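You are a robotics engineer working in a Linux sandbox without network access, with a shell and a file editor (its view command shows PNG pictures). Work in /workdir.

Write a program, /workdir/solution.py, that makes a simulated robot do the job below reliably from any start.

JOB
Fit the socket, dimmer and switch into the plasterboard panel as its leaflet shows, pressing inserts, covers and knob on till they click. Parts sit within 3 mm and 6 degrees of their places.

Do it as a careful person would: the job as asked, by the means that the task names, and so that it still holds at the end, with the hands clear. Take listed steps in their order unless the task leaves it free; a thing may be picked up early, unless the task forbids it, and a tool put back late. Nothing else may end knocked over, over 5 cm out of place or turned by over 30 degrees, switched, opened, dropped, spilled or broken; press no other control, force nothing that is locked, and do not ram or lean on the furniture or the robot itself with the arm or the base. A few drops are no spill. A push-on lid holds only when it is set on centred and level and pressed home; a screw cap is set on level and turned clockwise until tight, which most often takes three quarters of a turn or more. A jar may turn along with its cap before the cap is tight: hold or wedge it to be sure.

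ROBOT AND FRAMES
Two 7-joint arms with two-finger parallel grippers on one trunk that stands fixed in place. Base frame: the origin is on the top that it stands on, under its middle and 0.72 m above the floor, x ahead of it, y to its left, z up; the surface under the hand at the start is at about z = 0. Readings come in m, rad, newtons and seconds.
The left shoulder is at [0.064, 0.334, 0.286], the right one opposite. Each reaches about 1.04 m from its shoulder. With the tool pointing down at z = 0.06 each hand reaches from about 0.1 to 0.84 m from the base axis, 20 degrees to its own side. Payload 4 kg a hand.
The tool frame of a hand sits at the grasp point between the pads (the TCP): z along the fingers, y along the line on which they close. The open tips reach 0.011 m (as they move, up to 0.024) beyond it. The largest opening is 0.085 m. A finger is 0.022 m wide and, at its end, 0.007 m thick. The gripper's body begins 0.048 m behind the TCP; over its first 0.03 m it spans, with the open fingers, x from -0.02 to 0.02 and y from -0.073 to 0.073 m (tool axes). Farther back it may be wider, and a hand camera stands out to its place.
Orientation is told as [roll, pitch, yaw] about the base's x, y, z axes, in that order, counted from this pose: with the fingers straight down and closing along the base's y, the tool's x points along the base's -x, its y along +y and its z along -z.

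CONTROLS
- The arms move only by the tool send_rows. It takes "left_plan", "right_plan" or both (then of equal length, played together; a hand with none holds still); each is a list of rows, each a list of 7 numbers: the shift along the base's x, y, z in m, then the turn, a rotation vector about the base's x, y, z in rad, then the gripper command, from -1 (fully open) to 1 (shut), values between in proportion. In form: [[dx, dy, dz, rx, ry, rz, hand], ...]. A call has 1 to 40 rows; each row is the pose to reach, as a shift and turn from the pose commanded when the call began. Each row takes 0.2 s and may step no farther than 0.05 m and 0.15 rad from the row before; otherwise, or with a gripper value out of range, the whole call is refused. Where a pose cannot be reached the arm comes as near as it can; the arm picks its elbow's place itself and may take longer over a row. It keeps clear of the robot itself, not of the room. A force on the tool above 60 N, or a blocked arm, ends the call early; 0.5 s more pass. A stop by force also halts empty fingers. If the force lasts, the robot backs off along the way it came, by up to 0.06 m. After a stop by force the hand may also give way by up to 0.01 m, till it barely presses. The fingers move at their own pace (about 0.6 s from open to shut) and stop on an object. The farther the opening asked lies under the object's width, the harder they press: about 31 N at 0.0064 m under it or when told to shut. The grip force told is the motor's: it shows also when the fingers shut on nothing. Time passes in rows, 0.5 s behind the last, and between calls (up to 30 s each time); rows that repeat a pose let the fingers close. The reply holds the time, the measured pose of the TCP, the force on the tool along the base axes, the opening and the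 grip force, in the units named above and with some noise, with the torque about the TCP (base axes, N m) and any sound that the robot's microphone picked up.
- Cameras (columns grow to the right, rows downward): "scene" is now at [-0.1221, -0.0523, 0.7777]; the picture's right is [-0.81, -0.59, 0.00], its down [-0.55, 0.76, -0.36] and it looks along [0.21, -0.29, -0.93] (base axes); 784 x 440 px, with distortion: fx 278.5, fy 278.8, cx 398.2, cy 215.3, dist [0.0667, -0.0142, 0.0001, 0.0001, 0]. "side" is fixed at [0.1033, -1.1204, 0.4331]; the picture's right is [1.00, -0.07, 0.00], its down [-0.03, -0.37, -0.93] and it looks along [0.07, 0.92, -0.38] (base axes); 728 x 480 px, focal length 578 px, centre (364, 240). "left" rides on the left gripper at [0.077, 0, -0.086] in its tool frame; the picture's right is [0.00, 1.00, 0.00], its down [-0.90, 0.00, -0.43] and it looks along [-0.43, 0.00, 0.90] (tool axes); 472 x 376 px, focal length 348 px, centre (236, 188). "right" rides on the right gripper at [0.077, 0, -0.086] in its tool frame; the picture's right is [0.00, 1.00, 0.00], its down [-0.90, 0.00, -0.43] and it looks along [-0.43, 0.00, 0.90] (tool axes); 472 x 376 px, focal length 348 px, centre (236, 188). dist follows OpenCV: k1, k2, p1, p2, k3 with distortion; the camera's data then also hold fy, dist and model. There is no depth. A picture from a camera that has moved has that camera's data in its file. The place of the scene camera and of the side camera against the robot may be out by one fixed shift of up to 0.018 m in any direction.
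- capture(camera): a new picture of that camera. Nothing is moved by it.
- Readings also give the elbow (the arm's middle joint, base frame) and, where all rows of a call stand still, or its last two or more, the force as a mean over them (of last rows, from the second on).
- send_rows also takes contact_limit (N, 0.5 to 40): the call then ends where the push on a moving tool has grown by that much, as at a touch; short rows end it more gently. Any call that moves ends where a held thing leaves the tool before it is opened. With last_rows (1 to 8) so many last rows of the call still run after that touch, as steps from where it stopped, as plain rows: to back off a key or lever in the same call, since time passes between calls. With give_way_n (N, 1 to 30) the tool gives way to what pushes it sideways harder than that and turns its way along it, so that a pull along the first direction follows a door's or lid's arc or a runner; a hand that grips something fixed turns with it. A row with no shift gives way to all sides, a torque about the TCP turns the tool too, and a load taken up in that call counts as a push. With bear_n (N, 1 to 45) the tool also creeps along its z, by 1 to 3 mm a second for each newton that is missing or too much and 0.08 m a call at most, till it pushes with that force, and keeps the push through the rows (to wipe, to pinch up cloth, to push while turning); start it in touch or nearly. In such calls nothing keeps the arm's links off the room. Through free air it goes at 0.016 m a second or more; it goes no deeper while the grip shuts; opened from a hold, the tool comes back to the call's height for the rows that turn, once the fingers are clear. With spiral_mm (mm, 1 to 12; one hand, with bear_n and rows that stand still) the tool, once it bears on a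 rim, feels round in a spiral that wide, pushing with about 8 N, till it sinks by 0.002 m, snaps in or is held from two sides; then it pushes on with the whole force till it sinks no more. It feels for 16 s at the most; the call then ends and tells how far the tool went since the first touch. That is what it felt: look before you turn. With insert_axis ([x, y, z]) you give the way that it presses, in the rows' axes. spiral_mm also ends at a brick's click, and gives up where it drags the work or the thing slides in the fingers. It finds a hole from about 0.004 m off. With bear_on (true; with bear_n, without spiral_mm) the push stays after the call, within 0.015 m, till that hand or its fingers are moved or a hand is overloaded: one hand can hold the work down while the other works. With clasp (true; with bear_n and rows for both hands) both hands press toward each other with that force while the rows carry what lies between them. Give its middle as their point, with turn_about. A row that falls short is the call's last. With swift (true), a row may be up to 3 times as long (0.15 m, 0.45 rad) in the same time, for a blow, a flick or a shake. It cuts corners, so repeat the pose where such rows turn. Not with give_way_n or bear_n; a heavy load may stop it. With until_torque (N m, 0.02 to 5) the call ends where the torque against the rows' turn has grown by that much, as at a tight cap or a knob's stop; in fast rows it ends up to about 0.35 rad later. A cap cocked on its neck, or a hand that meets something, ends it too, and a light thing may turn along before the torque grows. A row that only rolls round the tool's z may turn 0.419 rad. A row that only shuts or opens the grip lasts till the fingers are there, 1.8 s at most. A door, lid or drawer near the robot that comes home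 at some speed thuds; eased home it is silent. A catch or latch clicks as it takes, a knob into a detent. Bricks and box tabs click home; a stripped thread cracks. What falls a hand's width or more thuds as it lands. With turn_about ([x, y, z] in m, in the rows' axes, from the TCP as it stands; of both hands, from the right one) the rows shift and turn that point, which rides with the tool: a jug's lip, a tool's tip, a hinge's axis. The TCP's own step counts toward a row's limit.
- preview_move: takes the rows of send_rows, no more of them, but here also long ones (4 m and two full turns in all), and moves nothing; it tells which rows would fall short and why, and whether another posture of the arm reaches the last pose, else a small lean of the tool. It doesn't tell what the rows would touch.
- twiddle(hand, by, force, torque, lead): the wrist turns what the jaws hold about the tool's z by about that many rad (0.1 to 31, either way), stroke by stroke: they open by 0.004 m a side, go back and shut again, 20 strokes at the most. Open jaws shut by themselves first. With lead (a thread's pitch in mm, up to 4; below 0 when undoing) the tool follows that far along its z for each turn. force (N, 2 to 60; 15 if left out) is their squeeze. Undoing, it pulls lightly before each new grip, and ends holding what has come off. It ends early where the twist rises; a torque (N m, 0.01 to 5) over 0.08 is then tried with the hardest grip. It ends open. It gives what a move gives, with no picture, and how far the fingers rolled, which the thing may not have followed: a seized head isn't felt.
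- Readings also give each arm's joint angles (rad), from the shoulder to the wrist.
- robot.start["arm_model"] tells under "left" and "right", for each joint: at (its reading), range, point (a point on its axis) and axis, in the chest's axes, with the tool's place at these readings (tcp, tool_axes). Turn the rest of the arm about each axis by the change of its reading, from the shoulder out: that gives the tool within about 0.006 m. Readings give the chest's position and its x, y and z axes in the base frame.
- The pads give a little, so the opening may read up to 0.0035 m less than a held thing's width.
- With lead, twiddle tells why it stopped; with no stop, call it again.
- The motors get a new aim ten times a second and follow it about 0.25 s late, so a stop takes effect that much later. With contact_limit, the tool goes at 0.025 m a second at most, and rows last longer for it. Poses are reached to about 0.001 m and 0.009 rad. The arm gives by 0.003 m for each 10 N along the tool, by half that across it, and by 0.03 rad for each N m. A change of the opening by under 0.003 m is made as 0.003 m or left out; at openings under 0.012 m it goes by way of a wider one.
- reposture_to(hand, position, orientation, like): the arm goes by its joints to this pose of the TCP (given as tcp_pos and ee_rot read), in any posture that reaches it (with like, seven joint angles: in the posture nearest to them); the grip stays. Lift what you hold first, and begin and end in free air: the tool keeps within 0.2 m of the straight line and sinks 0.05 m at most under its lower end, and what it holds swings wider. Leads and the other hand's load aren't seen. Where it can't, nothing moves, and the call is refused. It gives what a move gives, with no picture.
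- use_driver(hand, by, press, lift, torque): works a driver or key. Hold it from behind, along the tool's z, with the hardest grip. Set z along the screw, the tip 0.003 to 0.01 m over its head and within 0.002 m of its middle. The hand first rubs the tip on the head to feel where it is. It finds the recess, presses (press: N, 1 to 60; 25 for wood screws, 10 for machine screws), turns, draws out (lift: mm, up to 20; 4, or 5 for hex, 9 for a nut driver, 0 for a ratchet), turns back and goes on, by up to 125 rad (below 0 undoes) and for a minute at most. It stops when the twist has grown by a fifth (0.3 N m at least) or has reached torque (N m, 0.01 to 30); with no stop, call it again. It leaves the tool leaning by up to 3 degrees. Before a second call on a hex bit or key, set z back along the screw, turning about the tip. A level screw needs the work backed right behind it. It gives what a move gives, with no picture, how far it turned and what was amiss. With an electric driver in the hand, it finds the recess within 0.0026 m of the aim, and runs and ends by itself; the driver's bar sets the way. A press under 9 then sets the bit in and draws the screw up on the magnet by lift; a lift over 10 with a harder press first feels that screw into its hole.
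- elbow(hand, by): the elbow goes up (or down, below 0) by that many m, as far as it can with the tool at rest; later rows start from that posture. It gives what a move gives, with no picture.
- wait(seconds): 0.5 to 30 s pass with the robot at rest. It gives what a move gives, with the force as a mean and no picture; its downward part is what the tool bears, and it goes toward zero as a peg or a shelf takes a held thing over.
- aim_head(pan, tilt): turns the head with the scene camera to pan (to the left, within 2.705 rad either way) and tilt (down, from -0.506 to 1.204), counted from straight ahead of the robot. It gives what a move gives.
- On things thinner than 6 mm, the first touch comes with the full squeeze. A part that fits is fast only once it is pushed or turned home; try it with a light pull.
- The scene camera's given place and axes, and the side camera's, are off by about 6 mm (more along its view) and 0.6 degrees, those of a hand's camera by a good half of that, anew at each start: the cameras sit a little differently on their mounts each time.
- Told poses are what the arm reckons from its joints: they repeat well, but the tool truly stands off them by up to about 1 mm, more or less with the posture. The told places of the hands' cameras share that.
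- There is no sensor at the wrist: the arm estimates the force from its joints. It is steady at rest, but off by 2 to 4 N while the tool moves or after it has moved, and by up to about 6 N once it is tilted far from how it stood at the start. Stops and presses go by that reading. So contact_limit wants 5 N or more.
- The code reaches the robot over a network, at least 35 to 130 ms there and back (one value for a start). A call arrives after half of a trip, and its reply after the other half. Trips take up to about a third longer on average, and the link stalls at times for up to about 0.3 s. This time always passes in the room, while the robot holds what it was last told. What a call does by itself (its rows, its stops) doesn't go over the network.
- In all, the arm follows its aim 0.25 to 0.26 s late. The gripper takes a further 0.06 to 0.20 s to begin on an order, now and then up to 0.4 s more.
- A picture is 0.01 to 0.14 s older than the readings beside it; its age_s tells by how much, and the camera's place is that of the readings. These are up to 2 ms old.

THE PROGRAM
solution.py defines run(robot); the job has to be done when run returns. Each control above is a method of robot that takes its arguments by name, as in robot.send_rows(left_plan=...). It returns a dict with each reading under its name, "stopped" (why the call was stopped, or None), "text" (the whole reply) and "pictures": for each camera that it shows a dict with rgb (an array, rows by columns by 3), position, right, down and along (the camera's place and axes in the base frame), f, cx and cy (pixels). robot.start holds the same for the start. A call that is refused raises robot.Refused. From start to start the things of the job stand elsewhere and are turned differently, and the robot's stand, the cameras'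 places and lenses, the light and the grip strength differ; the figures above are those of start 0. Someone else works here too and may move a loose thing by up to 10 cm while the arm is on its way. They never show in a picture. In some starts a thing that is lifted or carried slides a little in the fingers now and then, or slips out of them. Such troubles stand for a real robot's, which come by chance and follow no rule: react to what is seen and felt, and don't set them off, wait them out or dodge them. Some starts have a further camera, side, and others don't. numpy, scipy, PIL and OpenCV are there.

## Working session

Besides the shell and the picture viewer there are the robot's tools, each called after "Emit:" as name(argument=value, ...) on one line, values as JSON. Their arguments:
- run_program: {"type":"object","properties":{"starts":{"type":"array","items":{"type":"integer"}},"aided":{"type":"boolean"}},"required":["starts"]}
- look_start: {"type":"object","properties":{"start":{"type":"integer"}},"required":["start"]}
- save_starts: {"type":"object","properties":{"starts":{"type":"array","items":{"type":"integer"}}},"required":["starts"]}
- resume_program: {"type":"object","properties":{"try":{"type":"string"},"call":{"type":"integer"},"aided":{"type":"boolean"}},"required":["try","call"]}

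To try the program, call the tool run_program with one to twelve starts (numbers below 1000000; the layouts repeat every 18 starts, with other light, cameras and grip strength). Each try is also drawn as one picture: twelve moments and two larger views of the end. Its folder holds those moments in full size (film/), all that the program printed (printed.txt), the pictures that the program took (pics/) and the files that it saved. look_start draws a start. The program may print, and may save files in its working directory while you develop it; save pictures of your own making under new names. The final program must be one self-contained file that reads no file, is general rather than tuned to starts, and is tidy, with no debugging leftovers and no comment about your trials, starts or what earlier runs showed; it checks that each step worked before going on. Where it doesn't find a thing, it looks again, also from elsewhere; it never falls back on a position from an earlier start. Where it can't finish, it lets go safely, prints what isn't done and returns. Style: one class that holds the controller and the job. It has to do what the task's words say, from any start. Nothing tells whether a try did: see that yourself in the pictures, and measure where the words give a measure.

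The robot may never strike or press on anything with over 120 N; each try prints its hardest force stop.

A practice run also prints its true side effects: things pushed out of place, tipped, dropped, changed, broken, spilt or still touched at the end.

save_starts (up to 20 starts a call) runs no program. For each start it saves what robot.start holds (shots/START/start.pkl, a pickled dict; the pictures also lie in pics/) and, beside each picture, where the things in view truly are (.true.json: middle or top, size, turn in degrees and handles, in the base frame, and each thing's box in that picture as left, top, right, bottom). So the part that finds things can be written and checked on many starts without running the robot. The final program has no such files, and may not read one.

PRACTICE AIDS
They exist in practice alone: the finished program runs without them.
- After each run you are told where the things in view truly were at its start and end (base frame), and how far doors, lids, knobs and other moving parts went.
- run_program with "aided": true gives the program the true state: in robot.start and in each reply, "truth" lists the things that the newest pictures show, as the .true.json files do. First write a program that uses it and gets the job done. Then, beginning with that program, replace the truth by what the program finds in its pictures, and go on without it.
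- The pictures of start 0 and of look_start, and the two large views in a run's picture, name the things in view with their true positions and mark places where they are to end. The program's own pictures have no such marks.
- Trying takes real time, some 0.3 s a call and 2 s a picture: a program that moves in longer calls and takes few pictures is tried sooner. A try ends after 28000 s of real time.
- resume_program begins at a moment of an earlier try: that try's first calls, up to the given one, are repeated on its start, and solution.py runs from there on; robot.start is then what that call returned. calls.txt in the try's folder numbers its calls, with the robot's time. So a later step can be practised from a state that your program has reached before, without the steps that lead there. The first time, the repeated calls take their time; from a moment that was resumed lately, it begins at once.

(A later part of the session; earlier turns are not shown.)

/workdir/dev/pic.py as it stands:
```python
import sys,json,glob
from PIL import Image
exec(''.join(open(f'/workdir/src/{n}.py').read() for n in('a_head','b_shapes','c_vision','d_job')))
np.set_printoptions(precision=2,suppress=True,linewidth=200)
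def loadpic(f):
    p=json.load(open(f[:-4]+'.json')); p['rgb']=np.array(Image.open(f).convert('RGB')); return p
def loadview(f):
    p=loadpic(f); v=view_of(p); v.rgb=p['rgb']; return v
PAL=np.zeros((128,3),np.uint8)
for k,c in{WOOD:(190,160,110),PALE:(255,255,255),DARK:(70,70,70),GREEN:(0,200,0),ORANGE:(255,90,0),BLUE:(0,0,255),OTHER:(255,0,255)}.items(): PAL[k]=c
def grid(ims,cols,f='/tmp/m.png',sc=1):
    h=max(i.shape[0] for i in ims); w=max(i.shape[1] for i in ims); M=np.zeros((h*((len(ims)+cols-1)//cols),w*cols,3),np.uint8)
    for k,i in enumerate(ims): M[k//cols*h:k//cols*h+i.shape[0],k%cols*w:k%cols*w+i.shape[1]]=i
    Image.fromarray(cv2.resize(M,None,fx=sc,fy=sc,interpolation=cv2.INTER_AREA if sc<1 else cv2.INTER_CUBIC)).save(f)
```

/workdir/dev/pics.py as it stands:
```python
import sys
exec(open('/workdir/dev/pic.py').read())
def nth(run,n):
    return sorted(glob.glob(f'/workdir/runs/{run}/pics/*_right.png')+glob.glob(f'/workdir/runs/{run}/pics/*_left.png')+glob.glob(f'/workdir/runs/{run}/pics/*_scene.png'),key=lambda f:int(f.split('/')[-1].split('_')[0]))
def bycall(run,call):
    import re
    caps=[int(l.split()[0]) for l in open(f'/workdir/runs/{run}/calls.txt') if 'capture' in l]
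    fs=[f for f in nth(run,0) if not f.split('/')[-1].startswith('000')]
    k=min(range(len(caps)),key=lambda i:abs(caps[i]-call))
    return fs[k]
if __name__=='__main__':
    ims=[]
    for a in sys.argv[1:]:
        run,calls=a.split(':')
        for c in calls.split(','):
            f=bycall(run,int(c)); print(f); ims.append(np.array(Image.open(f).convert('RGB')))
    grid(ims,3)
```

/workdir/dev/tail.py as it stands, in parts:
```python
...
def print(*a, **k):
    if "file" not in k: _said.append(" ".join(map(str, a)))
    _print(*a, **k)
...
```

Emit:
run_program(starts=[195,196,197,198,199,200])

```text
start 195: the program ran to its end; ended at 921 s after 507 calls; force stops 0; side effects: none; picture: runs/064_start195/film.png
truly, at the start (base frame, m): wall box middle [0.109, -0.064, 0.024], turned -97.0 degrees; wall box middle [0.287, -0.068, 0.024], turned -100.0 degrees; wall box middle [0.416, -0.037, 0.024], turned -84.0 degrees; triple frame middle [0.409, -0.351, 0.006], turned -89.0 degrees; socket insert middle [0.395, -0.585, 0.02], turned -85.0 degrees; dimmer insert middle [0.17, -0.504, 0.028], turned -83.0 degrees; switch insert middle [0.294, -0.497, 0.02], turned -107.0 degrees; socket cover middle [0.247, 0.026, 0.007], turned -54.0 degrees; dimmer cover middle [0.221, -0.596, 0.007], turned -88.0 degrees; switch rocker middle [0.393, 0.051, 0.007], turned -74.0 degrees; dimmer knob middle [0.315, -0.632, 0.008], turned -95.0 degrees; worn stator middle [0.34, 0.155, 0.05], turned -90.0 degrees; panel leaflet middle [0.656, -0.266, 0.133], turned -93.0 degrees; wing nut middle [0.43, 0.17, 0.012], turned -120.0 degrees; new stator middle [0.24, 0.16, 0.05], turned -90.0 degrees
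truly, at the end (base frame, m): wall box middle [0.26, -0.351, 0.034], turned -90.0 degrees; wall box middle [0.26, -0.281, 0.034], turned -89.0 degrees; wall box middle [0.26, -0.21, 0.034], turned -90.0 degrees; triple frame middle [0.26, -0.28, 0.062], turned -90.0 degrees; socket insert middle [0.26, -0.209, 0.05], turned -90.0 degrees; dimmer insert middle [0.26, -0.28, 0.057], turned -89.0 degrees; switch insert middle [0.26, -0.351, 0.05], turned -90.0 degrees; socket cover middle [0.26, -0.209, 0.066], turned -90.0 degrees; dimmer cover middle [0.26, -0.28, 0.066], turned -89.0 degrees; switch rocker middle [0.26, -0.351, 0.066], turned -90.0 degrees; dimmer knob middle [0.26, -0.28, 0.082], turned -117.0 degrees; scrap tray middle [0.275, 0.545, 0.018], turned -90.0 degrees; outlet flange middle [0.405, 0.375, 0.027], turned -87.0 degrees; pump leaflet middle [0.649, 0.335, 0.133], turned -90.0 degrees; wing nut middle [0.43, 0.245, 0.012], turned -70.0 degrees

start 196: the program ran to its end; ended at 1512 s after 742 calls; force stops 0; side effects: none; picture: runs/064_start196/film.png
truly, at the start (base frame, m): wall box middle [0.108, -0.063, 0.024], turned -84.0 degrees; wall box middle [0.274, -0.042, 0.024], turned -107.0 degrees; wall box middle [0.408, -0.056, 0.024], turned -81.0 degrees; triple frame middle [0.402, -0.233, 0.006], turned -82.0 degrees; socket insert middle [0.434, -0.559, 0.02], turned -73.0 degrees; dimmer insert middle [0.181, -0.495, 0.028], turned -118.0 degrees; switch insert middle [0.329, -0.503, 0.02], turned -104.0 degrees; socket cover middle [0.175, 0.038, 0.007], turned -101.0 degrees; dimmer cover middle [0.196, -0.601, 0.007], turned -99.0 degrees; switch rocker middle [0.31, 0.063, 0.007], turned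 -78.0 degrees; dimmer knob middle [0.352, -0.597, 0.008], turned -116.0 degrees; panel leaflet middle [0.628, -0.233, 0.133], turned -100.0 degrees; worn stator middle [0.34, 0.155, 0.05], turned -90.0 degrees; wing nut middle [0.43, 0.17, 0.012], turned -120.0 degrees; new stator middle [0.24, 0.16, 0.05], turned -90.0 degrees
truly, at the end (base frame, m): wall box middle [0.26, -0.351, 0.034], turned -89.0 degrees; wall box middle [0.26, -0.281, 0.034], turned -90.0 degrees; wall box middle [0.26, -0.209, 0.034], turned -89.0 degrees; triple frame middle [0.26, -0.28, 0.062], turned -90.0 degrees; socket insert middle [0.26, -0.209, 0.05], turned -90.0 degrees; dimmer insert middle [0.26, -0.28, 0.057], turned -90.0 degrees; switch insert middle [0.26, -0.351, 0.05], turned -89.0 degrees; socket cover middle [0.26, -0.209, 0.066], turned -90.0 degrees; dimmer cover middle [0.26, -0.28, 0.066], turned -90.0 degrees; switch rocker middle [0.26, -0.351, 0.066], turned -89.0 degrees; dimmer knob middle [0.26, -0.28, 0.082], turned -138.0 degrees; scrap tray middle [0.275, 0.545, 0.018], turned -90.0 degrees; outlet flange middle [0.405, 0.375, 0.027], turned -87.0 degrees; pump leaflet middle [0.649, 0.335, 0.133], turned -90.0 degrees; wing nut middle [0.43, 0.245, 0.012], turned -70.0 degrees
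socket cover: it did not go in
socket cover: the fingers did not close on it
socket cover: the fingers did not close on it
socket cover: the fingers did not close on it
socket cover: the fingers did not close on it

start 197: the program ran to its end; ended at 787 s after 489 calls; force stops 0; side effects: none; picture: runs/064_start197/film.png
truly, at the start (base frame, m): wall box middle [0.503, 0.241, 0.024], turned -166.0 degrees; wall box middle [0.605, 0.054, 0.024], turned -169.0 degrees; wall box middle [0.604, -0.13, 0.024], turned 152.0 degrees; triple frame middle [0.428, -0.035, 0.006], turned -173.0 degrees; socket insert middle [0.102, -0.089, 0.02], turned -179.0 degrees; dimmer insert middle [0.251, 0.238, 0.028], turned -177.0 degrees; switch insert middle [0.177, 0.027, 0.02], turned -175.0 degrees; socket cover middle [0.614, 0.148, 0.007], turned 175.0 degrees; dimmer cover middle [0.119, 0.2, 0.007], turned -169.0 degrees; switch rocker middle [0.719, -0.04, 0.007], turned 164.0 degrees; dimmer knob middle [0.1, 0.095, 0.008], turned 176.0 degrees
truly, at the end (base frame, m): wall box middle [0.441, 0.09, 0.034], turned 179.0 degrees; wall box middle [0.37, 0.09, 0.034], turned -178.0 degrees; wall box middle [0.299, 0.09, 0.034], turned -179.0 degrees; triple frame middle [0.37, 0.09, 0.062], turned -180.0 degrees; socket insert middle [0.441, 0.09, 0.05], turned 180.0 degrees; dimmer insert middle [0.37, 0.09, 0.057], turned -180.0 degrees; switch insert middle [0.299, 0.09, 0.05], turned -180.0 degrees; socket cover middle [0.441, 0.09, 0.066], turned 179.0 degrees; dimmer cover middle [0.37, 0.09, 0.066], turned -179.0 degrees; switch rocker middle [0.299, 0.09, 0.066], turned 180.0 degrees; dimmer knob middle [0.37, 0.09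, 0.082], turned -162.0 degrees
socket insert: it is not home
dimmer cover: it slipped out of the fingers

start 198: the program ran to its end; ended at 1003 s after 528 calls; force stops 0; side effects: none; picture: runs/064_start198/film.png
truly, at the start (base frame, m): wall box middle [0.18, -0.077, 0.024], turned -109.0 degrees; wall box middle [0.313, -0.076, 0.024], turned -74.0 degrees; wall box middle [0.496, -0.101, 0.024], turned -74.0 degrees; triple frame middle [0.42, -0.278, 0.006], turned -90.0 degrees; socket insert middle [0.442, -0.521, 0.02], turned -82.0 degrees; dimmer insert middle [0.194, -0.488, 0.028], turned -86.0 degrees; switch insert middle [0.336, -0.509, 0.02], turned -104.0 degrees; socket cover middle [0.272, 0.079, 0.007], turned -79.0 degrees; dimmer cover middle [0.109, -0.565, 0.007], turned -94.0 degrees; switch rocker middle [0.382, 0.022, 0.007], turned -106.0 degrees; dimmer knob middle [0.321, -0.637, 0.008], turned -76.0 degrees; worn stator middle [0.34, 0.155, 0.05], turned -90.0 degrees; wing nut middle [0.43, 0.17, 0.012], turned -120.0 degrees; panel leaflet middle [0.662, -0.22, 0.133], turned -91.0 degrees; new stator middle [0.24, 0.16, 0.05], turned -90.0 degrees; wing nut middle [0.43, 0.245, 0.012], turned -70.0 degrees
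truly, at the end (base frame, m): wall box middle [0.26, -0.28, 0.034], turned -87.0 degrees; wall box middle [0.26, -0.209, 0.034], turned -87.0 degrees; wall box middle [0.26, -0.351, 0.034], turned -90.0 degrees; triple frame middle [0.26, -0.28, 0.062], turned -90.0 degrees; socket insert middle [0.26, -0.209, 0.05], turned -90.0 degrees; dimmer insert middle [0.26, -0.28, 0.057], turned -90.0 degrees; switch insert middle [0.26, -0.351, 0.05], turned -90.0 degrees; socket cover middle [0.26, -0.209, 0.066], turned -90.0 degrees; dimmer cover middle [0.26, -0.28, 0.066], turned -90.0 degrees; switch rocker middle [0.26, -0.351, 0.066], turned -90.0 degrees; dimmer knob middle [0.26, -0.28, 0.082], turned -119.0 degrees; scrap tray middle [0.275, 0.545, 0.018], turned -90.0 degrees; outlet flange middle [0.405, 0.375, 0.027], turned -87.0 degrees; pump leaflet middle [0.649, 0.335, 0.133], turned -90.0 degrees; wing nut middle [0.43, 0.245, 0.012], turned -70.0 degrees
socket insert: the fingers did not close on it
dimmer cover: the way to it is not seen to be clear

start 199: the program ran to its end; ended at 1132 s after 591 calls; force stops 0; side effects: none; picture: runs/064_start199/film.png
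truly, at the start (base frame, m): wall box middle [0.11, -0.136, 0.024], turned -94.0 degrees; wall box middle [0.249, -0.076, 0.024], turned -69.0 degrees; wall box middle [0.478, -0.046, 0.024], turned -104.0 degrees; triple frame middle [0.43, -0.257, 0.006], turned -82.0 degrees; socket insert middle [0.408, -0.468, 0.02], turned -107.0 degrees; dimmer insert middle [0.144, -0.521, 0.028], turned -103.0 degrees; switch insert middle [0.256, -0.498, 0.02], turned -99.0 degrees; socket cover middle [0.138, 0.001, 0.007], turned -122.0 degrees; dimmer cover middle [0.265, -0.608, 0.007], turned -81.0 degrees; switch rocker middle [0.33, 0.043, 0.007], turned -54.0 degrees; dimmer knob middle [0.366, -0.575, 0.008], turned -107.0 degrees; panel leaflet middle [0.641, -0.251, 0.133], turned -89.0 degrees; worn stator middle [0.34, 0.155, 0.05], turned -90.0 degrees; wing nut middle [0.43, 0.17, 0.012], turned -120.0 degrees; new stator middle [0.24, 0.16, 0.05], turned -90.0 degrees; wing nut middle [0.43, 0.245, 0.012], turned -70.0 degrees
truly, at the end (base frame, m): wall box middle [0.26, -0.352, 0.034], turned -89.0 degrees; wall box middle [0.26, -0.209, 0.034], turned -91.0 degrees; wall box middle [0.26, -0.28, 0.034], turned -91.0 degrees; triple frame middle [0.26, -0.28, 0.062], turned -90.0 degrees; socket insert middle [0.26, -0.209, 0.05], turned -91.0 degrees; dimmer insert middle [0.26, -0.28, 0.057], turned -90.0 degrees; switch insert middle [0.26, -0.351, 0.05], turned -90.0 degrees; socket cover middle [0.26, -0.209, 0.066], turned -89.0 degrees; dimmer cover middle [0.26, -0.28, 0.066], turned -90.0 degrees; switch rocker middle [0.26, -0.351, 0.066], turned -90.0 degrees; dimmer knob middle [0.26, -0.28, 0.082], turned -129.0 degrees; scrap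 tray middle [0.275, 0.545, 0.018], turned -90.0 degrees; outlet flange middle [0.405, 0.375, 0.027], turned -87.0 degrees; pump leaflet middle [0.649, 0.335, 0.133], turned -90.0 degrees; wing nut middle [0.43, 0.245, 0.012], turned -70.0 degrees
wall box: it was not between the fingers

start 200: the program ran to its end; ended at 994 s after 529 calls; force stops 0; side effects: none; picture: runs/064_start200/film.png
truly, at the start (base frame, m): wall box middle [0.148, -0.066, 0.024], turned -122.0 degrees; wall box middle [0.318, -0.076, 0.024], turned -90.0 degrees; wall box middle [0.458, -0.045, 0.024], turned -82.0 degrees; triple frame middle [0.424, -0.291, 0.006], turned -94.0 degrees; socket insert middle [0.378, -0.472, 0.02], turned -118.0 degrees; dimmer insert middle [0.181, -0.51, 0.028], turned -94.0 degrees; switch insert middle [0.276, -0.482, 0.02], turned -94.0 degrees; socket cover middle [0.153, 0.079, 0.007], turned -100.0 degrees; dimmer cover middle [0.149, -0.601, 0.007], turned -91.0 degrees; switch rocker middle [0.348, 0.022, 0.007], turned -99.0 degrees; dimmer knob middle [0.34, -0.607, 0.008], turned -58.0 degrees; worn stator middle [0.34, 0.155, 0.05], turned -90.0 degrees; panel leaflet middle [0.606, -0.352, 0.133], turned -93.0 degrees; wing nut middle [0.43, 0.17, 0.012], turned -120.0 degrees; new stator middle [0.24, 0.16, 0.05], turned -90.0 degrees
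truly, at the end (base frame, m): wall box middle [0.26, -0.209, 0.034], turned -90.0 degrees; wall box middle [0.26, -0.281, 0.034], turned -91.0 degrees; triple frame middle [0.26, -0.281, 0.062], turned -90.0 degrees; socket insert middle [0.26, -0.209, 0.05], turned -90.0 degrees; dimmer insert middle [0.26, -0.28, 0.057], turned -90.0 degrees; switch insert middle [0.26, -0.351, 0.05], turned -90.0 degrees; socket cover middle [0.26, -0.209, 0.066], turned -90.0 degrees; dimmer cover middle [0.26, -0.28, 0.066], turned -90.0 degrees; switch rocker middle [0.26, -0.351, 0.066], turned -90.0 degrees; dimmer knob middle [0.26, -0.28, 0.082], turned -40.0 degrees; scrap tray middle [0.275, 0.545, 0.018], turned -90.0 degrees; outlet flange middle [0.405, 0.375, 0.027], turned -87.0 degrees; pump leaflet middle [0.649, 0.335, 0.133], turned -90.0 degrees; wing nut middle [0.43, 0.245, 0.012], turned -70.0 degrees
dimmer cover: the way to it is not seen to be clear
```

```bash
cd /workdir && sed -n "/== start ('socket cover'/,/== ('socket cover'/p" runs/064_start196/log.txt | grep -vE "^  (travel|infeasible)" | cut -c1-230 | head -90
```

```text
== start ('socket cover', 0)
  plan socket cover [175.5  39.5  -0.1] 79.2 cost 0.01 turn -0 lean 0.00 final
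  plan socket cover [175.3  39.1  -0.1] 79.2 cost -0.29 turn -0 lean 0.00 final
  measure True [ 0.1 -0.1  0. ] [ 0. -0.  0.] sup 0.94
  measure True [-0.1  0.3  0. ] [ 0. -0.  1.] sup 0.85
  held  [-0.3  0.9 -0.2] [ 0.  1. -5.] sup 0.86 top 0.11
  drift 1 [ 0.4  0.3 -0.1] [ 0. -0. -1.] sup 1.00 n 96
   #360 t=627 {'contact_limit': 7} z=95.9 tip=76.0 F [-2.4, -1.4, 0.9] w 0.0552 the force on the tool changed by as much 
  WIGGLE sank 0.0 [-0.2, 1.4, 3.7]
   #362 t=633 {'contact_limit': 7} z=95.9 tip=76.0 F [-0.2, -0.4, 0.3] w 0.0552 the force on the tool changed by as much 
   SHORT [-8.5 -6.7  0.7] [ 5.  2. -4.] [0.58, -1.21, 0.12, -0.36, 0.0, 0.0] [1.031, 0.841, -0.307, 1.319, 0.269, 1.014, 0.187] F [-1.5, 1.9, 10.1]  since the first touch: [0.0085, 0.0066, -0.0005] | chest position: [0.0001, 0.000
   #364 t=645 {'contact_limit': 7} z=95.3 tip=75.3 F [-0.7, 0.4, 0.8] w 0.0549 the force on the tool changed by as much 
  lower_in False [ 8.6  7.1 10.2] [-5. -1. -5.]
  held  [0.1 0.4 0. ] [ 6.  1. -9.] sup 0.86 top 0.12
  drift 1 [ 0.3  0.1 -0. ] [ 0.  0. -1.] sup 1.00 n 98
   #372 t=653 {'contact_limit': 7} z=95.5 tip=75.5 F [-1.4, 0.4, 0.4] w 0.0549 the force on the tool changed by as much 
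  WIGGLE sank -0.1 [-1.9, -1.3, 4.5]
   #374 t=660 {'contact_limit': 7} z=95.6 tip=75.6 F [-3.1, 0.5, 2.5] w 0.0549 the force on the tool changed by as much 
   SHORT [-11.1  -8.4   0.9] [ 8.  4. 34.] [0.58, -1.21, 0.12, -0.34, 0.0, 0.0] [1.021, 0.841, -0.314, 1.323, 0.272, 1.009, 0.208] F [-0.7, 1.6, 8.4]  since the first touch: [0.0113, 0.0082, -0.0006] | chest position: [0.0001, 0.0
   #376 t=673 {'contact_limit': 7} z=94.9 tip=74.9 F [-0.8, 0.8, 1.0] w 0.0552 the force on the tool changed by as much 
  lower_in False [10.9  8.8  9.8] [ -4.   2. -31.]
  held  [ 0.3 -0.   0.4] [-4.  2. -6.] sup 0.85 top 0.12
  held  [ 0.3 -0.   0.4] [ 5.  2. -3.] sup 0.82 top 0.12
  held SLID [ 0.2 -0.5  0.8] [-3. 13.  4.] sup 0.84 top 0.12
  held  [-0. -0. -0.] [-1.  1.  0.] sup 0.82 top 0.12
  drift 1 [ 0.3 -0.1 -0.1] [ 0. -0. -0.] sup 0.99 n 95
   #388 t=687 {'contact_limit': 7} z=94.8 tip=74.9 F [-2.8, 0.5, -0.3] w 0.0552 the force on the tool changed by as much 
  WIGGLE sank 0.0 [-1.7, 0.0, 2.7]
   #390 t=693 {'contact_limit': 7} z=94.8 tip=74.9 F [-1.9, 0.5, -0.1] w 0.0552 the force on the tool changed by as much 
   #392 t=712 {'contact_limit': 7} z=94.4 tip=74.3 F [-1.0, -0.4, 0.9] w 0.0549 the force on the tool changed by as much 
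  lower_in False [ 0.  -0.7 10.2] [12. -2.  3.]
  RECOVER #393 pic 74 held w 0.0549 [ 261.1 -211.2  107.4] 90.9 sup 0.99 ['socket cover: it did not go in']
  unwind [ 0.5  0.1  1.2  1.7 -0.1  1.4  0.2] [-0.5  0.1  0.1  1.7 -0.   1.3  0. ]
  SEARCH socket cover [ 260.5 -208.6   73. ] #400-415 [('[  52.8 -160.1    0. ] 0.6', 'tilt 0.00'), ('[ 260.9 -207.9   55.6] -90.0', 'tilt 0.05')] merits [(159, 0.0), (112, 0.0), (-67, 0.2)]
  plan socket cover [ 260.9 -207.9   55.6] -90.0 cost 7.51 turn -90 lean 0.00 final
  measure True [-0.3  0.  -0.8] [9. 2. 1.] sup 0.90
  plan socket cover [ 260.6 -207.9   54.9] -89.9 cost 7.24 turn -90 lean 0.00 final
  measure True [ 2.6 -1.1  2.6] [ 3. 42.  0.] sup 0.74
  measure True [ 0.6 -0.1 -0.6] [ 3.  2. -4.] sup 0.77
  RECOVER #430 pic 81  w 0.0 [ 263.3 -208.2   83.2] 180.0 sup 0.77 ['socket cover: the fingers did not close on it']
  SEARCH socket cover [ 263.8 -209.1   73. ] #434-448 [('[  53.  -159.9   -0. ] 0.5', 'tilt 0.00'), ('[ 261.1 -207.5   55.8] -89.9', 'tilt 0.07')] merits [(148, 0.1), (97, 0.0), (96, 0.0)]
  plan socket cover [ 261.1 -207.5   55.8] -89.9 cost 7.59 turn 180 lean 0.00 final
  measure True [-0.3 -0.4 -0. ] [ 13.  16. -16.] sup 0.81
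  plan socket cover [ 260.8 -207.8   55.8] -90.9 cost 7.25 turn 180 lean 0.00 final
  measure True [ 0.1 -0.4  0.1] [-12.  11.   4.] sup 0.62
  measure True [ 2.1 -2.4  0.4] [-25.  15.  12.] sup 0.69
   #463 t=906 {} z=94.3 tip=69.8 F [-5.1, 0.2, 11.8] w 0.0 the held thing left the tool; the comman 
  RECOVER #463 pic 88  w 0.0 [ 248.2 -212.5   94.3] 88.7 sup 0.69 ['socket cover: the fingers did not close on it']
   SHORT [-5.3 -2.2  5.9] [-6.  8. -5.] [0.58, -1.24, 0.18, -0.35, -0.01, -0.01] [1.269, 0.757, 0.061, 1.232, -0.023, 1.162, 0.374] F [-0.2, 1.9, -0.3] left joints allow a turn about the tool's z of: [3.142, -4.014] | chest positi
  SEARCH socket cover [ 263.  -210.6   73. ] #467-481 [('[  52.8 -160.5    0. ] 0.5', 'tilt 0.00'), ('[ 261.3 -208.1   55.9] -90.3', 'tilt 0.06')] merits [(60, 0.1), (60, 0.1), (-372, 0.5)]
  plan socket cover [ 261.3 -208.1   55.9] -90.3 cost 0.59 turn 90 lean 0.07 final
  measure True [ 0.   0.4 -0.3] [-10.  12.  -0.] sup 0.97
  plan socket cover [ 261.3 -207.8   55.7] -90.2 cost 7.30 turn 90 lean 0.00 final
  measure True [-1.6 -0.2  1.8] [ 4. 43.  2.] sup 0.85
  measure True [-0.4 -0.1 -0.1] [-3.  5. -1.] sup 0.78
   #497 t=996 {} z=83.3 tip=58.8 F [-2.7, -0.4, 2.1] w 0.0 the held thing left the tool; the comman 
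  RECOVER #497 pic 95  w 0.0 [ 261.1 -207.7   83.3] -0.1 sup 0.78 ['socket cover: the fingers did not close on it']
   #499 t=998 {} z=100.4 tip=76.0 F [-0.9, 1.9, -0.3] w 0.0 the held thing left the tool; the comman 
  unwind [ 0.6  0.2  1.3  1.7 -0.2  1.4  0.2] [-0.5  0.1  0.1  1.7 -0.   1.3  0. ]
  SEARCH socket cover [ 259.3 -208.1   73. ] #502-517 [('[  52.7 -160.3    0. ] 0.5', 'tilt 0.00'), ('[ 261.  -208.6   54.9] -90.0', 'tilt 0.05')] merits [(116, 0.1), (103, 0.1), (-512, 1.3)]
  plan socket cover [ 261.  -208.6   54.9] -90.0 cost 8.01 turn 180 lean 0.28 final
  measure True [ 1.4 -1.5 -0.2] [-4.  7. -3.] sup 0.95
  plan socket cover [ 262.4 -210.1   54.6] -90.1 cost 7.71 turn 180 lean 0.28 final
  measure True [-1.1  0.3  3.1] [22. 14. -2.] sup 0.70
  measure True [ 0.1  1.  -0.3] [15. 16.  1.] sup 0.71
  RECOVER #532 pic 102  w 0.0 [ 261.3 -203.4   85.2] 89.8 sup 0.71 ['socket cover: the fingers did not close on it']
  SEARCH socket cover [ 261.4 -208.8   73. ] #536-550 [('[  52.8 -159.3    0. ] 0.4', 'tilt 0.00')] merits [(13, 0.0), (12, 0.0)]
  plan socket cover [  53.4 -160.2   -0. ] 0.7 cost 0.00 turn 90 lean 0.00 final
  plan socket cover [  53.5 -159.7   -0. ] 0.5 cost -0.30 turn 90 lean 0.00 final
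  measure True [-0.2  0.2 -0.1] [ 0. -0.  2.] sup 0.94
  measure True [-0.   0.1  0. ] [ 1. -0. -1.] sup 0.86
  held  [-0.1 -0.2 -0.4] [ 8.  1. -6.] sup 0.86 top 0.11
  drift 1 [ 0.8 -0.2 -0.1] [ 0. -0. -1.] sup 1.00 n 96
   #574 t=1181 {'contact_limit': 7} z=96.0 tip=76.1 F [-0.4, 0.3, 2.9] w 0.0552 the force on the tool changed by as much 
  WIGGLE sank -0.1 [-1.5, -1.9, 4.4]
   #576 t=1188 {'contact_limit': 7} z=96.0 tip=76.0 F [-0.7, 0.3, 2.4] w 0.0552 the force on the tool changed by as much 
   #577 t=1204 {'bear_n': 10, 'spiral_mm': 4, 'insert_axis': [0, 0, -1]} z=93.2 tip=73.1 F [-2.3, -1.0, -0.5] w 0.0549 it sank and bears again, or is held from 
   #578 t=1206 {'contact_limit': 7} z=93.2 tip=73.1 F [-1.9, -1.0, 1.3] w 0.0549 the force on the tool changed by as much 
  lower_in False [-0.7  1.6  8. ] [-6. -2. -1.]
  held  [-0.2 -0.1  0.4] [21.  1. -1.] sup 0.79 top 0.12
  held  [-0.  -0.2  0.4] [25.  1. -2.] sup 0.80 top 0.12
  held SLID [-0.1 -0.1  0.4] [26.  5. -0.] sup 0.79 top 0.12
  held  [-0.   0.1 -0. ] [ 1.  1. -0.] sup 0.80 top 0.12
  drift 1 [ 0.6  0.3 -0.1] [ 0. -0. -1.] sup 0.99 n 95
   #590 t=1220 {'contact_limit': 7} z=88.6 tip=68.3 F [-1.4, 2.1, 0.8] w 0.0549 the force on the tool changed by as much 
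  lower_in True [-0.4 -0.1  3.9] [ 6.  3. -2.]
   #598 t=1232 {'contact_limit': 7} z=88.3 tip=68.3 F [-1.1, 0.8, 4.2] w 0.0552 the force on the tool changed by as much 
   #599 t=1232 {'contact_limit': 8} z=88.5 tip=70.3 F [-1.2, 0.5, 0.0] w 0.0623 the held thing left the tool; the comman 
   #602 t=1237 {'contact_limit': 22} z=89.9 tip=69.9 F [-1.6, 1.8, 0.3] w 0.0549 the force on the tool changed by as much snap
  drift 8 [-0.1  0.7 -0. ] [ 0.  0. -2.] sup 0.98 n 329
```

```bash
cd /workdir && python3 dev/pics.py 064_start196:355,367,383,569,585,603; for r in 056 061 062 064; do echo "run $r"; for f in runs/${r}_*/log.txt; do awk -v f=$(basename $(dirname $f)) '/^== start/{k=$3" "$4} /WIGGLE/{print f,k,$0} /lower_in False/{print f,k,$0}' $f; done; done | cut -c1-140
```

```text
/workdir/runs/064_start196/pics/396_left.png
/workdir/runs/064_start196/pics/408_left.png
/workdir/runs/064_start196/pics/425_left.png
/workdir/runs/064_start196/pics/619_left.png
/workdir/runs/064_start196/pics/637_left.png
/workdir/runs/064_start196/pics/659_left.png
run 056
056_start155 ('socket cover',   WIGGLE sank 0.1 [-2.5, -1.3, 7.8]
056_start155 ('socket cover',   lower_in False [-0.9  0.3  6.7] [ -3. -12. -10.]
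056_start155 ('switch rocker',   WIGGLE sank 2.8 [-0.4, 0.3, 1.2]
056_start156 ('socket cover',   WIGGLE sank 2.5 [1.8, -1.4, -1.8]
056_start157 ('socket cover',   WIGGLE sank 2.0 [-1.7, -0.4, 4.0]
056_start157 ('dimmer cover',   WIGGLE sank 2.7 [0.8, -0.1, 0.6]
056_start157 ('knob', 1)   WIGGLE sank 3.0 [0.9, 2.4, 2.3]
056_start159 ('dimmer cover',   WIGGLE sank 2.6 [-0.5, 1.0, 0.3]
056_start161 ('socket cover',   WIGGLE sank -0.1 [1.4, -0.9, 5.7]
056_start162 ('knob', 1)   WIGGLE sank 2.5 [-0.7, -3.6, 0.4]
056_start163 ('socket cover',   WIGGLE sank 2.6 [0.4, 1.4, -2.2]
056_start163 ('switch rocker',   WIGGLE sank 0.4 [-1.3, 0.6, 6.1]
056_start163 ('knob', 1)   WIGGLE sank 2.2 [-0.2, 0.3, -0.5]
056_start164 ('socket cover',   WIGGLE sank 0.1 [-0.2, -0.1, 6.9]
056_start164 ('knob', 1)   WIGGLE sank 2.6 [-1.2, -1.1, -1.5]
056_start165 ('socket cover',   WIGGLE sank 2.5 [1.8, -0.9, 2.4]
056_start166 ('socket cover',   WIGGLE sank 2.1 [1.7, -1.5, 1.0]
056_start166 ('switch rocker',   WIGGLE sank 0.9 [-0.6, -1.3, 8.1]
056_start166 ('switch rocker',   lower_in False [-0.9 -0.1  7.9] [  6. -16. -19.]
run 061
061_start171 ('dimmer cover',   WIGGLE sank 2.4 [5.4, -0.8, 0.5]
061_start172 ('socket cover',   WIGGLE sank 2.4 [-1.7, 0.9, 0.7]
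061_start174 ('socket cover',   WIGGLE sank 0.0 [-0.8, 0.1, 6.5]
061_start175 ('socket cover',   WIGGLE sank 2.2 [-0.9, -0.6, 0.2]
061_start175 ('dimmer cover',   WIGGLE sank 0.4 [-2.0, -2.4, 7.9]
061_start175 ('switch rocker',   WIGGLE sank 2.4 [-0.6, 1.7, 0.6]
061_start176 ('socket cover',   WIGGLE sank 2.6 [0.1, 0.4, 2.2]
061_start176 ('switch rocker',   WIGGLE sank 3.0 [0.3, 1.2, 2.0]
061_start178 ('switch rocker',   WIGGLE sank 2.4 [1.6, 3.4, -0.5]
061_start179 ('knob', 1)   WIGGLE sank 2.5 [-2.2, -0.3, -1.0]
061_start181 ('socket cover',   WIGGLE sank 2.7 [-2.6, -1.1, 0.7]
061_start181 ('switch rocker',   WIGGLE sank 0.1 [-1.5, -2.0, 8.2]
061_start182 ('socket cover',   WIGGLE sank 2.6 [-1.1, -0.6, -3.1]
061_start182 ('switch rocker',   WIGGLE sank 0.2 [-1.4, -2.0, 7.7]
061_start182 ('knob', 1)   WIGGLE sank 1.7 [0.7, -2.0, -0.5]
run 062
062_start183 ('socket cover',   WIGGLE sank 0.2 [-1.3, 0.7, 6.9]
062_start183 ('socket cover',   lower_in False [-0.5  0.1  6.8] [ -3.  46. -11.]
062_start183 ('socket cover',   WIGGLE sank 1.9 [-0.9, 4.0, 0.3]
062_start183 ('dimmer cover',   WIGGLE sank 3.4 [-2.7, 3.2, -0.6]
062_start183 ('knob', 1)   WIGGLE sank 2.4 [-1.3, 1.5, 0.2]
062_start184 ('socket cover',   WIGGLE sank 2.8 [1.8, -0.3, -0.8]
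062_start184 ('switch rocker',   WIGGLE sank 1.5 [0.7, -0.5, 2.6]
062_start185 ('switch rocker',   WIGGLE sank 2.2 [-0.1, -0.3, 1.3]
062_start186 ('socket cover',   WIGGLE sank 2.7 [0.2, 1.6, 0.6]
062_start186 ('switch rocker',   WIGGLE sank 3.0 [1.8, 3.4, 2.2]
062_start187 ('socket cover',   WIGGLE sank 2.4 [-0.8, 0.1, -0.2]
062_start188 ('socket cover',   WIGGLE sank 2.7 [0.3, 0.6, 0.3]
062_start188 ('knob', 1)   WIGGLE sank 2.1 [0.0, 2.6, 0.5]
062_start189 ('socket cover',   WIGGLE sank -0.1 [-0.9, 0.5, 8.8]
062_start189 ('dimmer cover',   WIGGLE sank 2.7 [-2.9, 0.6, 2.1]
062_start189 ('knob', 1)   WIGGLE sank -0.2 [-0.6, 1.8, 8.1]
062_start190 ('socket cover',   WIGGLE sank 0.1 [-0.5, -0.1, 8.6]
062_start191 ('socket cover',   WIGGLE sank 0.2 [-1.5, -1.9, 8.3]
062_start191 ('switch rocker',   WIGGLE sank 0.4 [-1.3, 0.2, 6.5]
062_start192 ('socket cover',   WIGGLE sank 0.0 [2.2, -1.2, 5.6]
062_start192 ('dimmer cover',   WIGGLE sank 2.6 [-0.3, 1.7, -0.9]
062_start193 ('socket cover',   WIGGLE sank 2.4 [0.2, -0.7, 0.0]
062_start194 ('socket cover',   WIGGLE sank 0.1 [0.6, 1.1, 6.5]
062_start194 ('switch rocker',   WIGGLE sank 2.7 [-0.5, 0.3, -0.7]
run 064
064_start195 ('socket cover',   WIGGLE sank 0.2 [-0.6, -2.4, 5.5]
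064_start196 ('socket cover',   WIGGLE sank 0.0 [-0.2, 1.4, 3.7]
064_start196 ('socket cover',   lower_in False [ 8.6  7.1 10.2] [-5. -1. -5.]
064_start196 ('socket cover',   WIGGLE sank -0.1 [-1.9, -1.3, 4.5]
064_start196 ('socket cover',   lower_in False [10.9  8.8  9.8] [ -4.   2. -31.]
064_start196 ('socket cover',   WIGGLE sank 0.0 [-1.7, 0.0, 2.7]
064_start196 ('socket cover',   lower_in False [ 0.  -0.7 10.2] [12. -2.  3.]
064_start196 ('socket cover',   WIGGLE sank -0.1 [-1.5, -1.9, 4.4]
064_start196 ('socket cover',   lower_in False [-0.7  1.6  8. ] [-6. -2. -1.]
064_start196 ('knob', 1)   WIGGLE sank 2.0 [1.6, 2.9, -0.3]
064_start197 ('socket cover',   WIGGLE sank 3.5 [1.2, 0.7, 0.4]
064_start197 ('knob', 1)   WIGGLE sank 2.0 [0.9, -0.7, -1.7]
064_start198 ('socket cover',   WIGGLE sank 0.4 [-0.3, -0.5, 3.7]
064_start199 ('socket cover',   WIGGLE sank 2.1 [2.1, -1.8, -0.4]
064_start200 ('socket cover',   WIGGLE sank 0.0 [0.2, -1.4, 4.9]
064_start200 ('socket cover',   lower_in False [0.9 0.5 9.1] [-4. -2. -5.]
064_start200 ('socket cover',   WIGGLE sank -0.4 [1.3, -1.8, 5.3]
064_start200 ('knob', 1)   WIGGLE sank 1.5 [-0.5, -0.8, 0.1]
```

View /tmp/m.png

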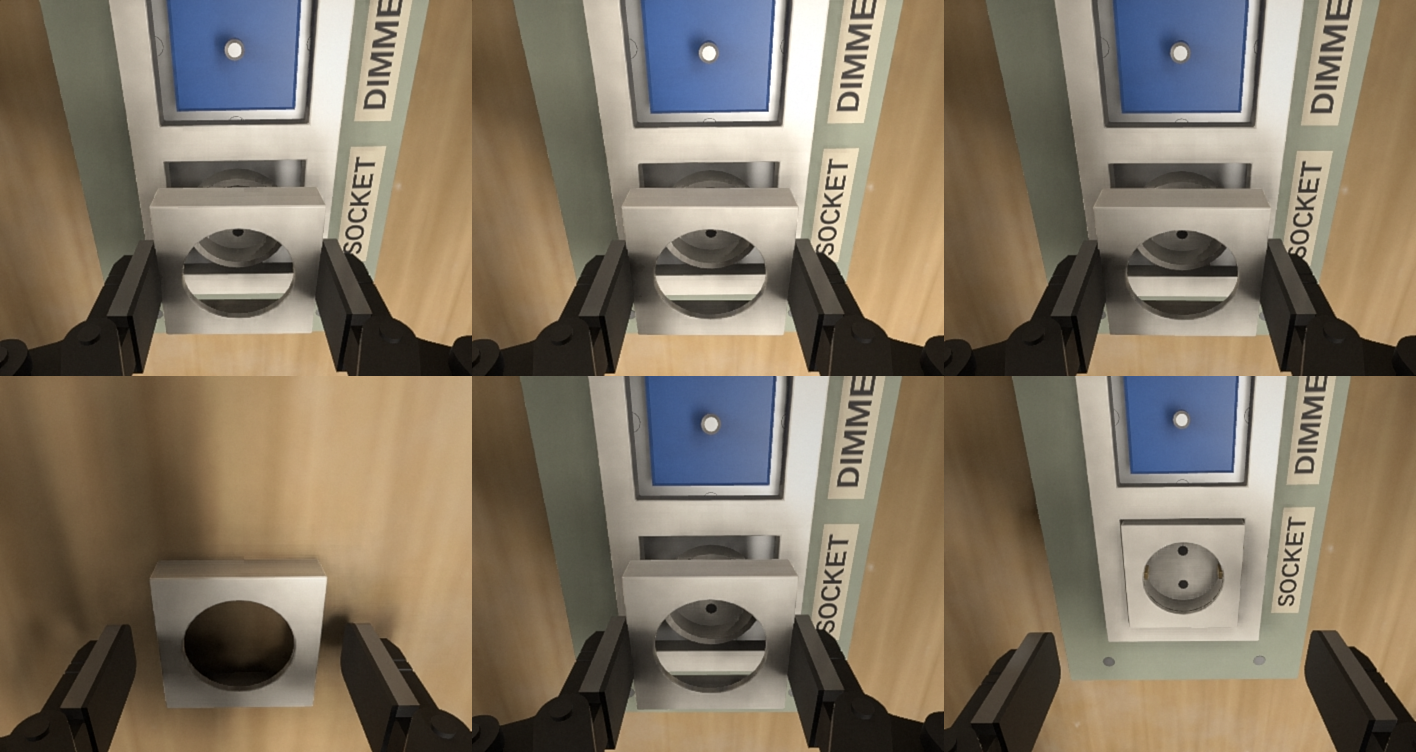

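```bash
cd /workdir && cat > dev/bias.py <<'E'
import re,glob,sys,numpy as np,collections
np.set_printoptions(precision=2,suppress=True)
R=collections.defaultdict(list)
for r in sys.argv[1:]:
  for f in sorted(glob.glob(f'runs/{r}_*/log.txt')):
    kind=None;h=0;w=0;sp=0;first=None
    for l in open(f):
        if l.startswith('== start'): kind=l.split("'")[1]
        m=re.match(r'  travel #\d+ \[.*?\] (\S+)',l)
        if m: h=np.radians(float(m[1])); w=0; sp=0; first=None
        if 'contact_limit' in l and first is None and ' z=' in l: first=l
        if 'WIGGLE' in l: w=1
        if 'spiral_mm' in l or ('SHORT' in l and 'first touch' in l): sp=1
        m=re.match(r'  lower_in (\w+) \[(.*?)\]',l)
        if m:
            d=np.array(m[2].split(),float); c,s=np.cos(h),np.sin(h)
            R[kind].append((m[1]=='True',w,sp,c*d[0]+s*d[1],-s*d[0]+c*d[1],d[0],d[1],d[2]))
for k,v in R.items():
    v=np.array(v,float); ok=v[:,0]>0; g=v[ok&(v[:,1]>0)]
    print(k,len(v),'fail',int((~ok).sum()),'wiggle',int(v[:,1].sum()),'spiral',int(v[:,2].sum()),'mean',v[ok,3:].mean(0),'sd',v[ok,3:].std(0), 'wig mean',g[:,3:7].mean(0) if len(g) else '')
E
python3 dev/bias.py 056 061 062; grep -h -B3 -A3 "WIGGLE sank -\?0\.[0-4]" runs/06[12]*/log.txt | grep -vE "travel|held|drift" | cut -c1-170 | head -50
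```

```text
wall box 108 fail 0 wiggle 0 spiral 0 mean [-0.02  0.01  0.03  0.01 11.37] sd [0.37 0.36 0.37 0.36 0.61] wig mean 
socket insert 37 fail 0 wiggle 0 spiral 0 mean [ 0.03  0.08 -0.04 -0.07  1.63] sd [0.38 0.33 0.34 0.37 0.35] wig mean 
dimmer insert 36 fail 0 wiggle 0 spiral 0 mean [-0.02  0.08  0.02 -0.08  2.21] sd [0.58 0.25 0.58 0.25 1.45] wig mean 
switch insert 36 fail 0 wiggle 0 spiral 0 mean [-0.05  0.09  0.05 -0.09  1.72] sd [0.33 0.25 0.33 0.25 0.94] wig mean 
frame 36 fail 0 wiggle 0 spiral 0 mean [ 0.2   0.16  0.14 -0.15 -0.18] sd [0.39 0.28 0.29 0.42 0.2 ] wig mean 
socket cover 39 fail 2 wiggle 26 spiral 10 mean [ 0.1  -0.22 -0.22  0.16  3.4 ] sd [0.42 0.39 0.41 0.38 0.74] wig mean [ 0.12 -0.21 -0.29  0.15]
dimmer cover 37 fail 0 wiggle 7 spiral 1 mean [ 0.17 -0.05 -0.16 -0.04  3.25] sd [0.42 0.31 0.39 0.35 0.63] wig mean [ 0.13 -0.11 -0.07 -0.11]
switch rocker 37 fail 1 wiggle 13 spiral 5 mean [ 0.64  0.05 -0.07  0.66  2.76] sd [1.09 0.36 0.37 1.07 1.23] wig mean [ 1.47  0.2  -0.12  1.42]
knob 36 fail 0 wiggle 9 spiral 1 mean [-0.03 -0.05  0.03  0.09  0.95] sd [0.6  0.24 0.55 0.34 0.54] wig mean [ 0.39 -0.11 -0.33  0.09]
   #252 t=394 {'contact_limit': 7} z=95.4 tip=75.4 F [1.0, 1.3, 1.1] w 0.0548 the force on the tool changed by as much 
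  WIGGLE sank 0.0 [-0.8, 0.1, 6.5]
   #254 t=400 {'contact_limit': 7} z=95.3 tip=75.2 F [2.1, 1.7, 1.1] w 0.0548 the force on the tool changed by as much 
   #256 t=411 {'contact_limit': 7} z=88.3 tip=68.3 F [1.4, 2.8, 2.8] w 0.0548 the force on the tool changed by as much 
--
   #460 t=817 {'contact_limit': 7} z=99.6 tip=77.2 F [-0.4, -1.9, 0.4] w 0.0547 the force on the tool changed by as much 
  WIGGLE sank 0.4 [-2.0, -2.4, 7.9]
   #462 t=823 {'contact_limit': 7} z=98.9 tip=76.5 F [-0.9, -3.2, -1.2] w 0.0547 the force on the tool changed by as much 
   #464 t=832 {'contact_limit': 7} z=91.1 tip=68.8 F [-0.5, -1.4, 0.4] w 0.0547 the force on the tool changed by as much 
--
   #387 t=672 {'contact_limit': 7} z=99.2 tip=76.6 F [-0.2, -0.8, 3.3] w 0.0549 the force on the tool changed by as much 
  WIGGLE sank 0.1 [-1.5, -2.0, 8.2]
   #389 t=679 {'contact_limit': 7} z=99.5 tip=76.9 F [-0.6, -0.5, 2.7] w 0.0549 the force on the tool changed by as much 
   #391 t=690 {'contact_limit': 7} z=91.0 tip=68.3 F [0.0, -2.7, 4.3] w 0.0549 the force on the tool changed by as much 
--
   #465 t=919 {'contact_limit': 7} z=94.8 tip=73.6 F [1.1, -0.1, -0.1] w 0.0551 the force on the tool changed by as much 
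  WIGGLE sank 0.2 [-1.4, -2.0, 7.7]
   #467 t=925 {'contact_limit': 7} z=93.0 tip=71.8 F [-0.4, -1.0, -0.7] w 0.0549 the force on the tool changed by as much 
   #469 t=936 {'contact_limit': 7} z=89.4 tip=68.3 F [0.2, 0.6, 1.5] w 0.0549 the force on the tool changed by as much 
--
   #271 t=428 {'contact_limit': 7} z=95.8 tip=75.7 F [1.8, 0.3, 1.4] w 0.055 the force on the tool changed by as much 
  WIGGLE sank 0.2 [-1.3, 0.7, 6.9]
   #273 t=434 {'contact_limit': 7} z=95.4 tip=75.3 F [1.0, -1.4, 0.6] w 0.055 the force on the tool changed by as much 
   #275 t=444 {'contact_limit': 7} z=91.9 tip=71.4 F [0.5, -0.3, 0.9] w 0.055 the force on the tool changed by as much 
--
   #367 t=696 {'contact_limit': 7} z=96.4 tip=75.0 F [0.1, -0.1, 3.0] w 0.0548 the force on the tool changed by as much 
  WIGGLE sank -0.1 [-0.9, 0.5, 8.8]
   #369 t=702 {'contact_limit': 7} z=96.0 tip=74.6 F [-1.9, 1.6, 3.1] w 0.0548 the force on the tool changed by as much 
   #371 t=716 {'contact_limit': 7} z=90.0 tip=68.4 F [-0.9, 0.5, 3.6] w 0.0548 the force on the tool changed by as much 
--
   #525 t=983 {'contact_limit': 7} z=111.3 tip=86.9 F [-0.3, 1.7, 1.7] w 0.0348 the force on the tool changed by as much 
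  WIGGLE sank -0.2 [-0.6, 1.8, 8.1]
   #527 t=990 {'contact_limit': 7} z=111.5 tip=87.1 F [0.3, 2.7, 2.7] w 0.0348 the force on the tool changed by as much 
   #529 t=998 {'contact_limit': 7} z=101.1 tip=76.7 F [-1.1, 1.1, 3.7] w 0.0348 the force on the tool changed by as much 
--
   #339 t=598 {'contact_limit': 7} z=95.8 tip=75.9 F [-0.7, -0.2, -0.6] w 0.055 the force on the tool changed by as much 
  WIGGLE sank 0.1 [-0.5, -0.1, 8.6]
   #341 t=604 {'contact_limit': 7} z=94.7 tip=74.8 F [1.1, -0.8, 0.2] w 0.055 the force on the tool changed by as much 
   #343 t=615 {'contact_limit': 7} z=88.6 tip=68.5 F [0.5, -1.2, -1.0] w 0.055 the force on the tool changed by as much 
--
   #279 t=450 {'contact_limit': 7} z=95.7 tip=75.7 F [-1.4, 0.5, 1.7] w 0.0547 the force on the tool changed by as much 
  WIGGLE sank 0.2 [-1.5, -1.9, 8.3]
   #281 t=456 {'contact_limit': 7} z=95.4 tip=75.4 F [-0.9, -0.1, 0.3] w 0.0547 the force on the tool changed by as much 
   #283 t=465 {'contact_limit': 7} z=88.4 tip=68.3 F [0.4, -0.1, 1.0] w 0.0547 the force on the tool changed by as much 
--
   #359 t=577 {'contact_limit': 7} z=98.4 tip=75.8 F [0.3, 1.1, 0.8] w 0.0547 the force on the tool changed by as much 
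  WIGGLE sank 0.4 [-1.3, 0.2, 6.5]
   #361 t=584 {'contact_limit': 7} z=96.9 tip=74.3 F [0.1, 0.5, 1.5] w 0.0547 the force on the tool changed by as much 
   #363 t=598 {'contact_limit': 7} z=90.7 tip=68.2 F [0.3, -0.1, 0.5] w 0.0547 the force on the tool changed by as much 
--
```

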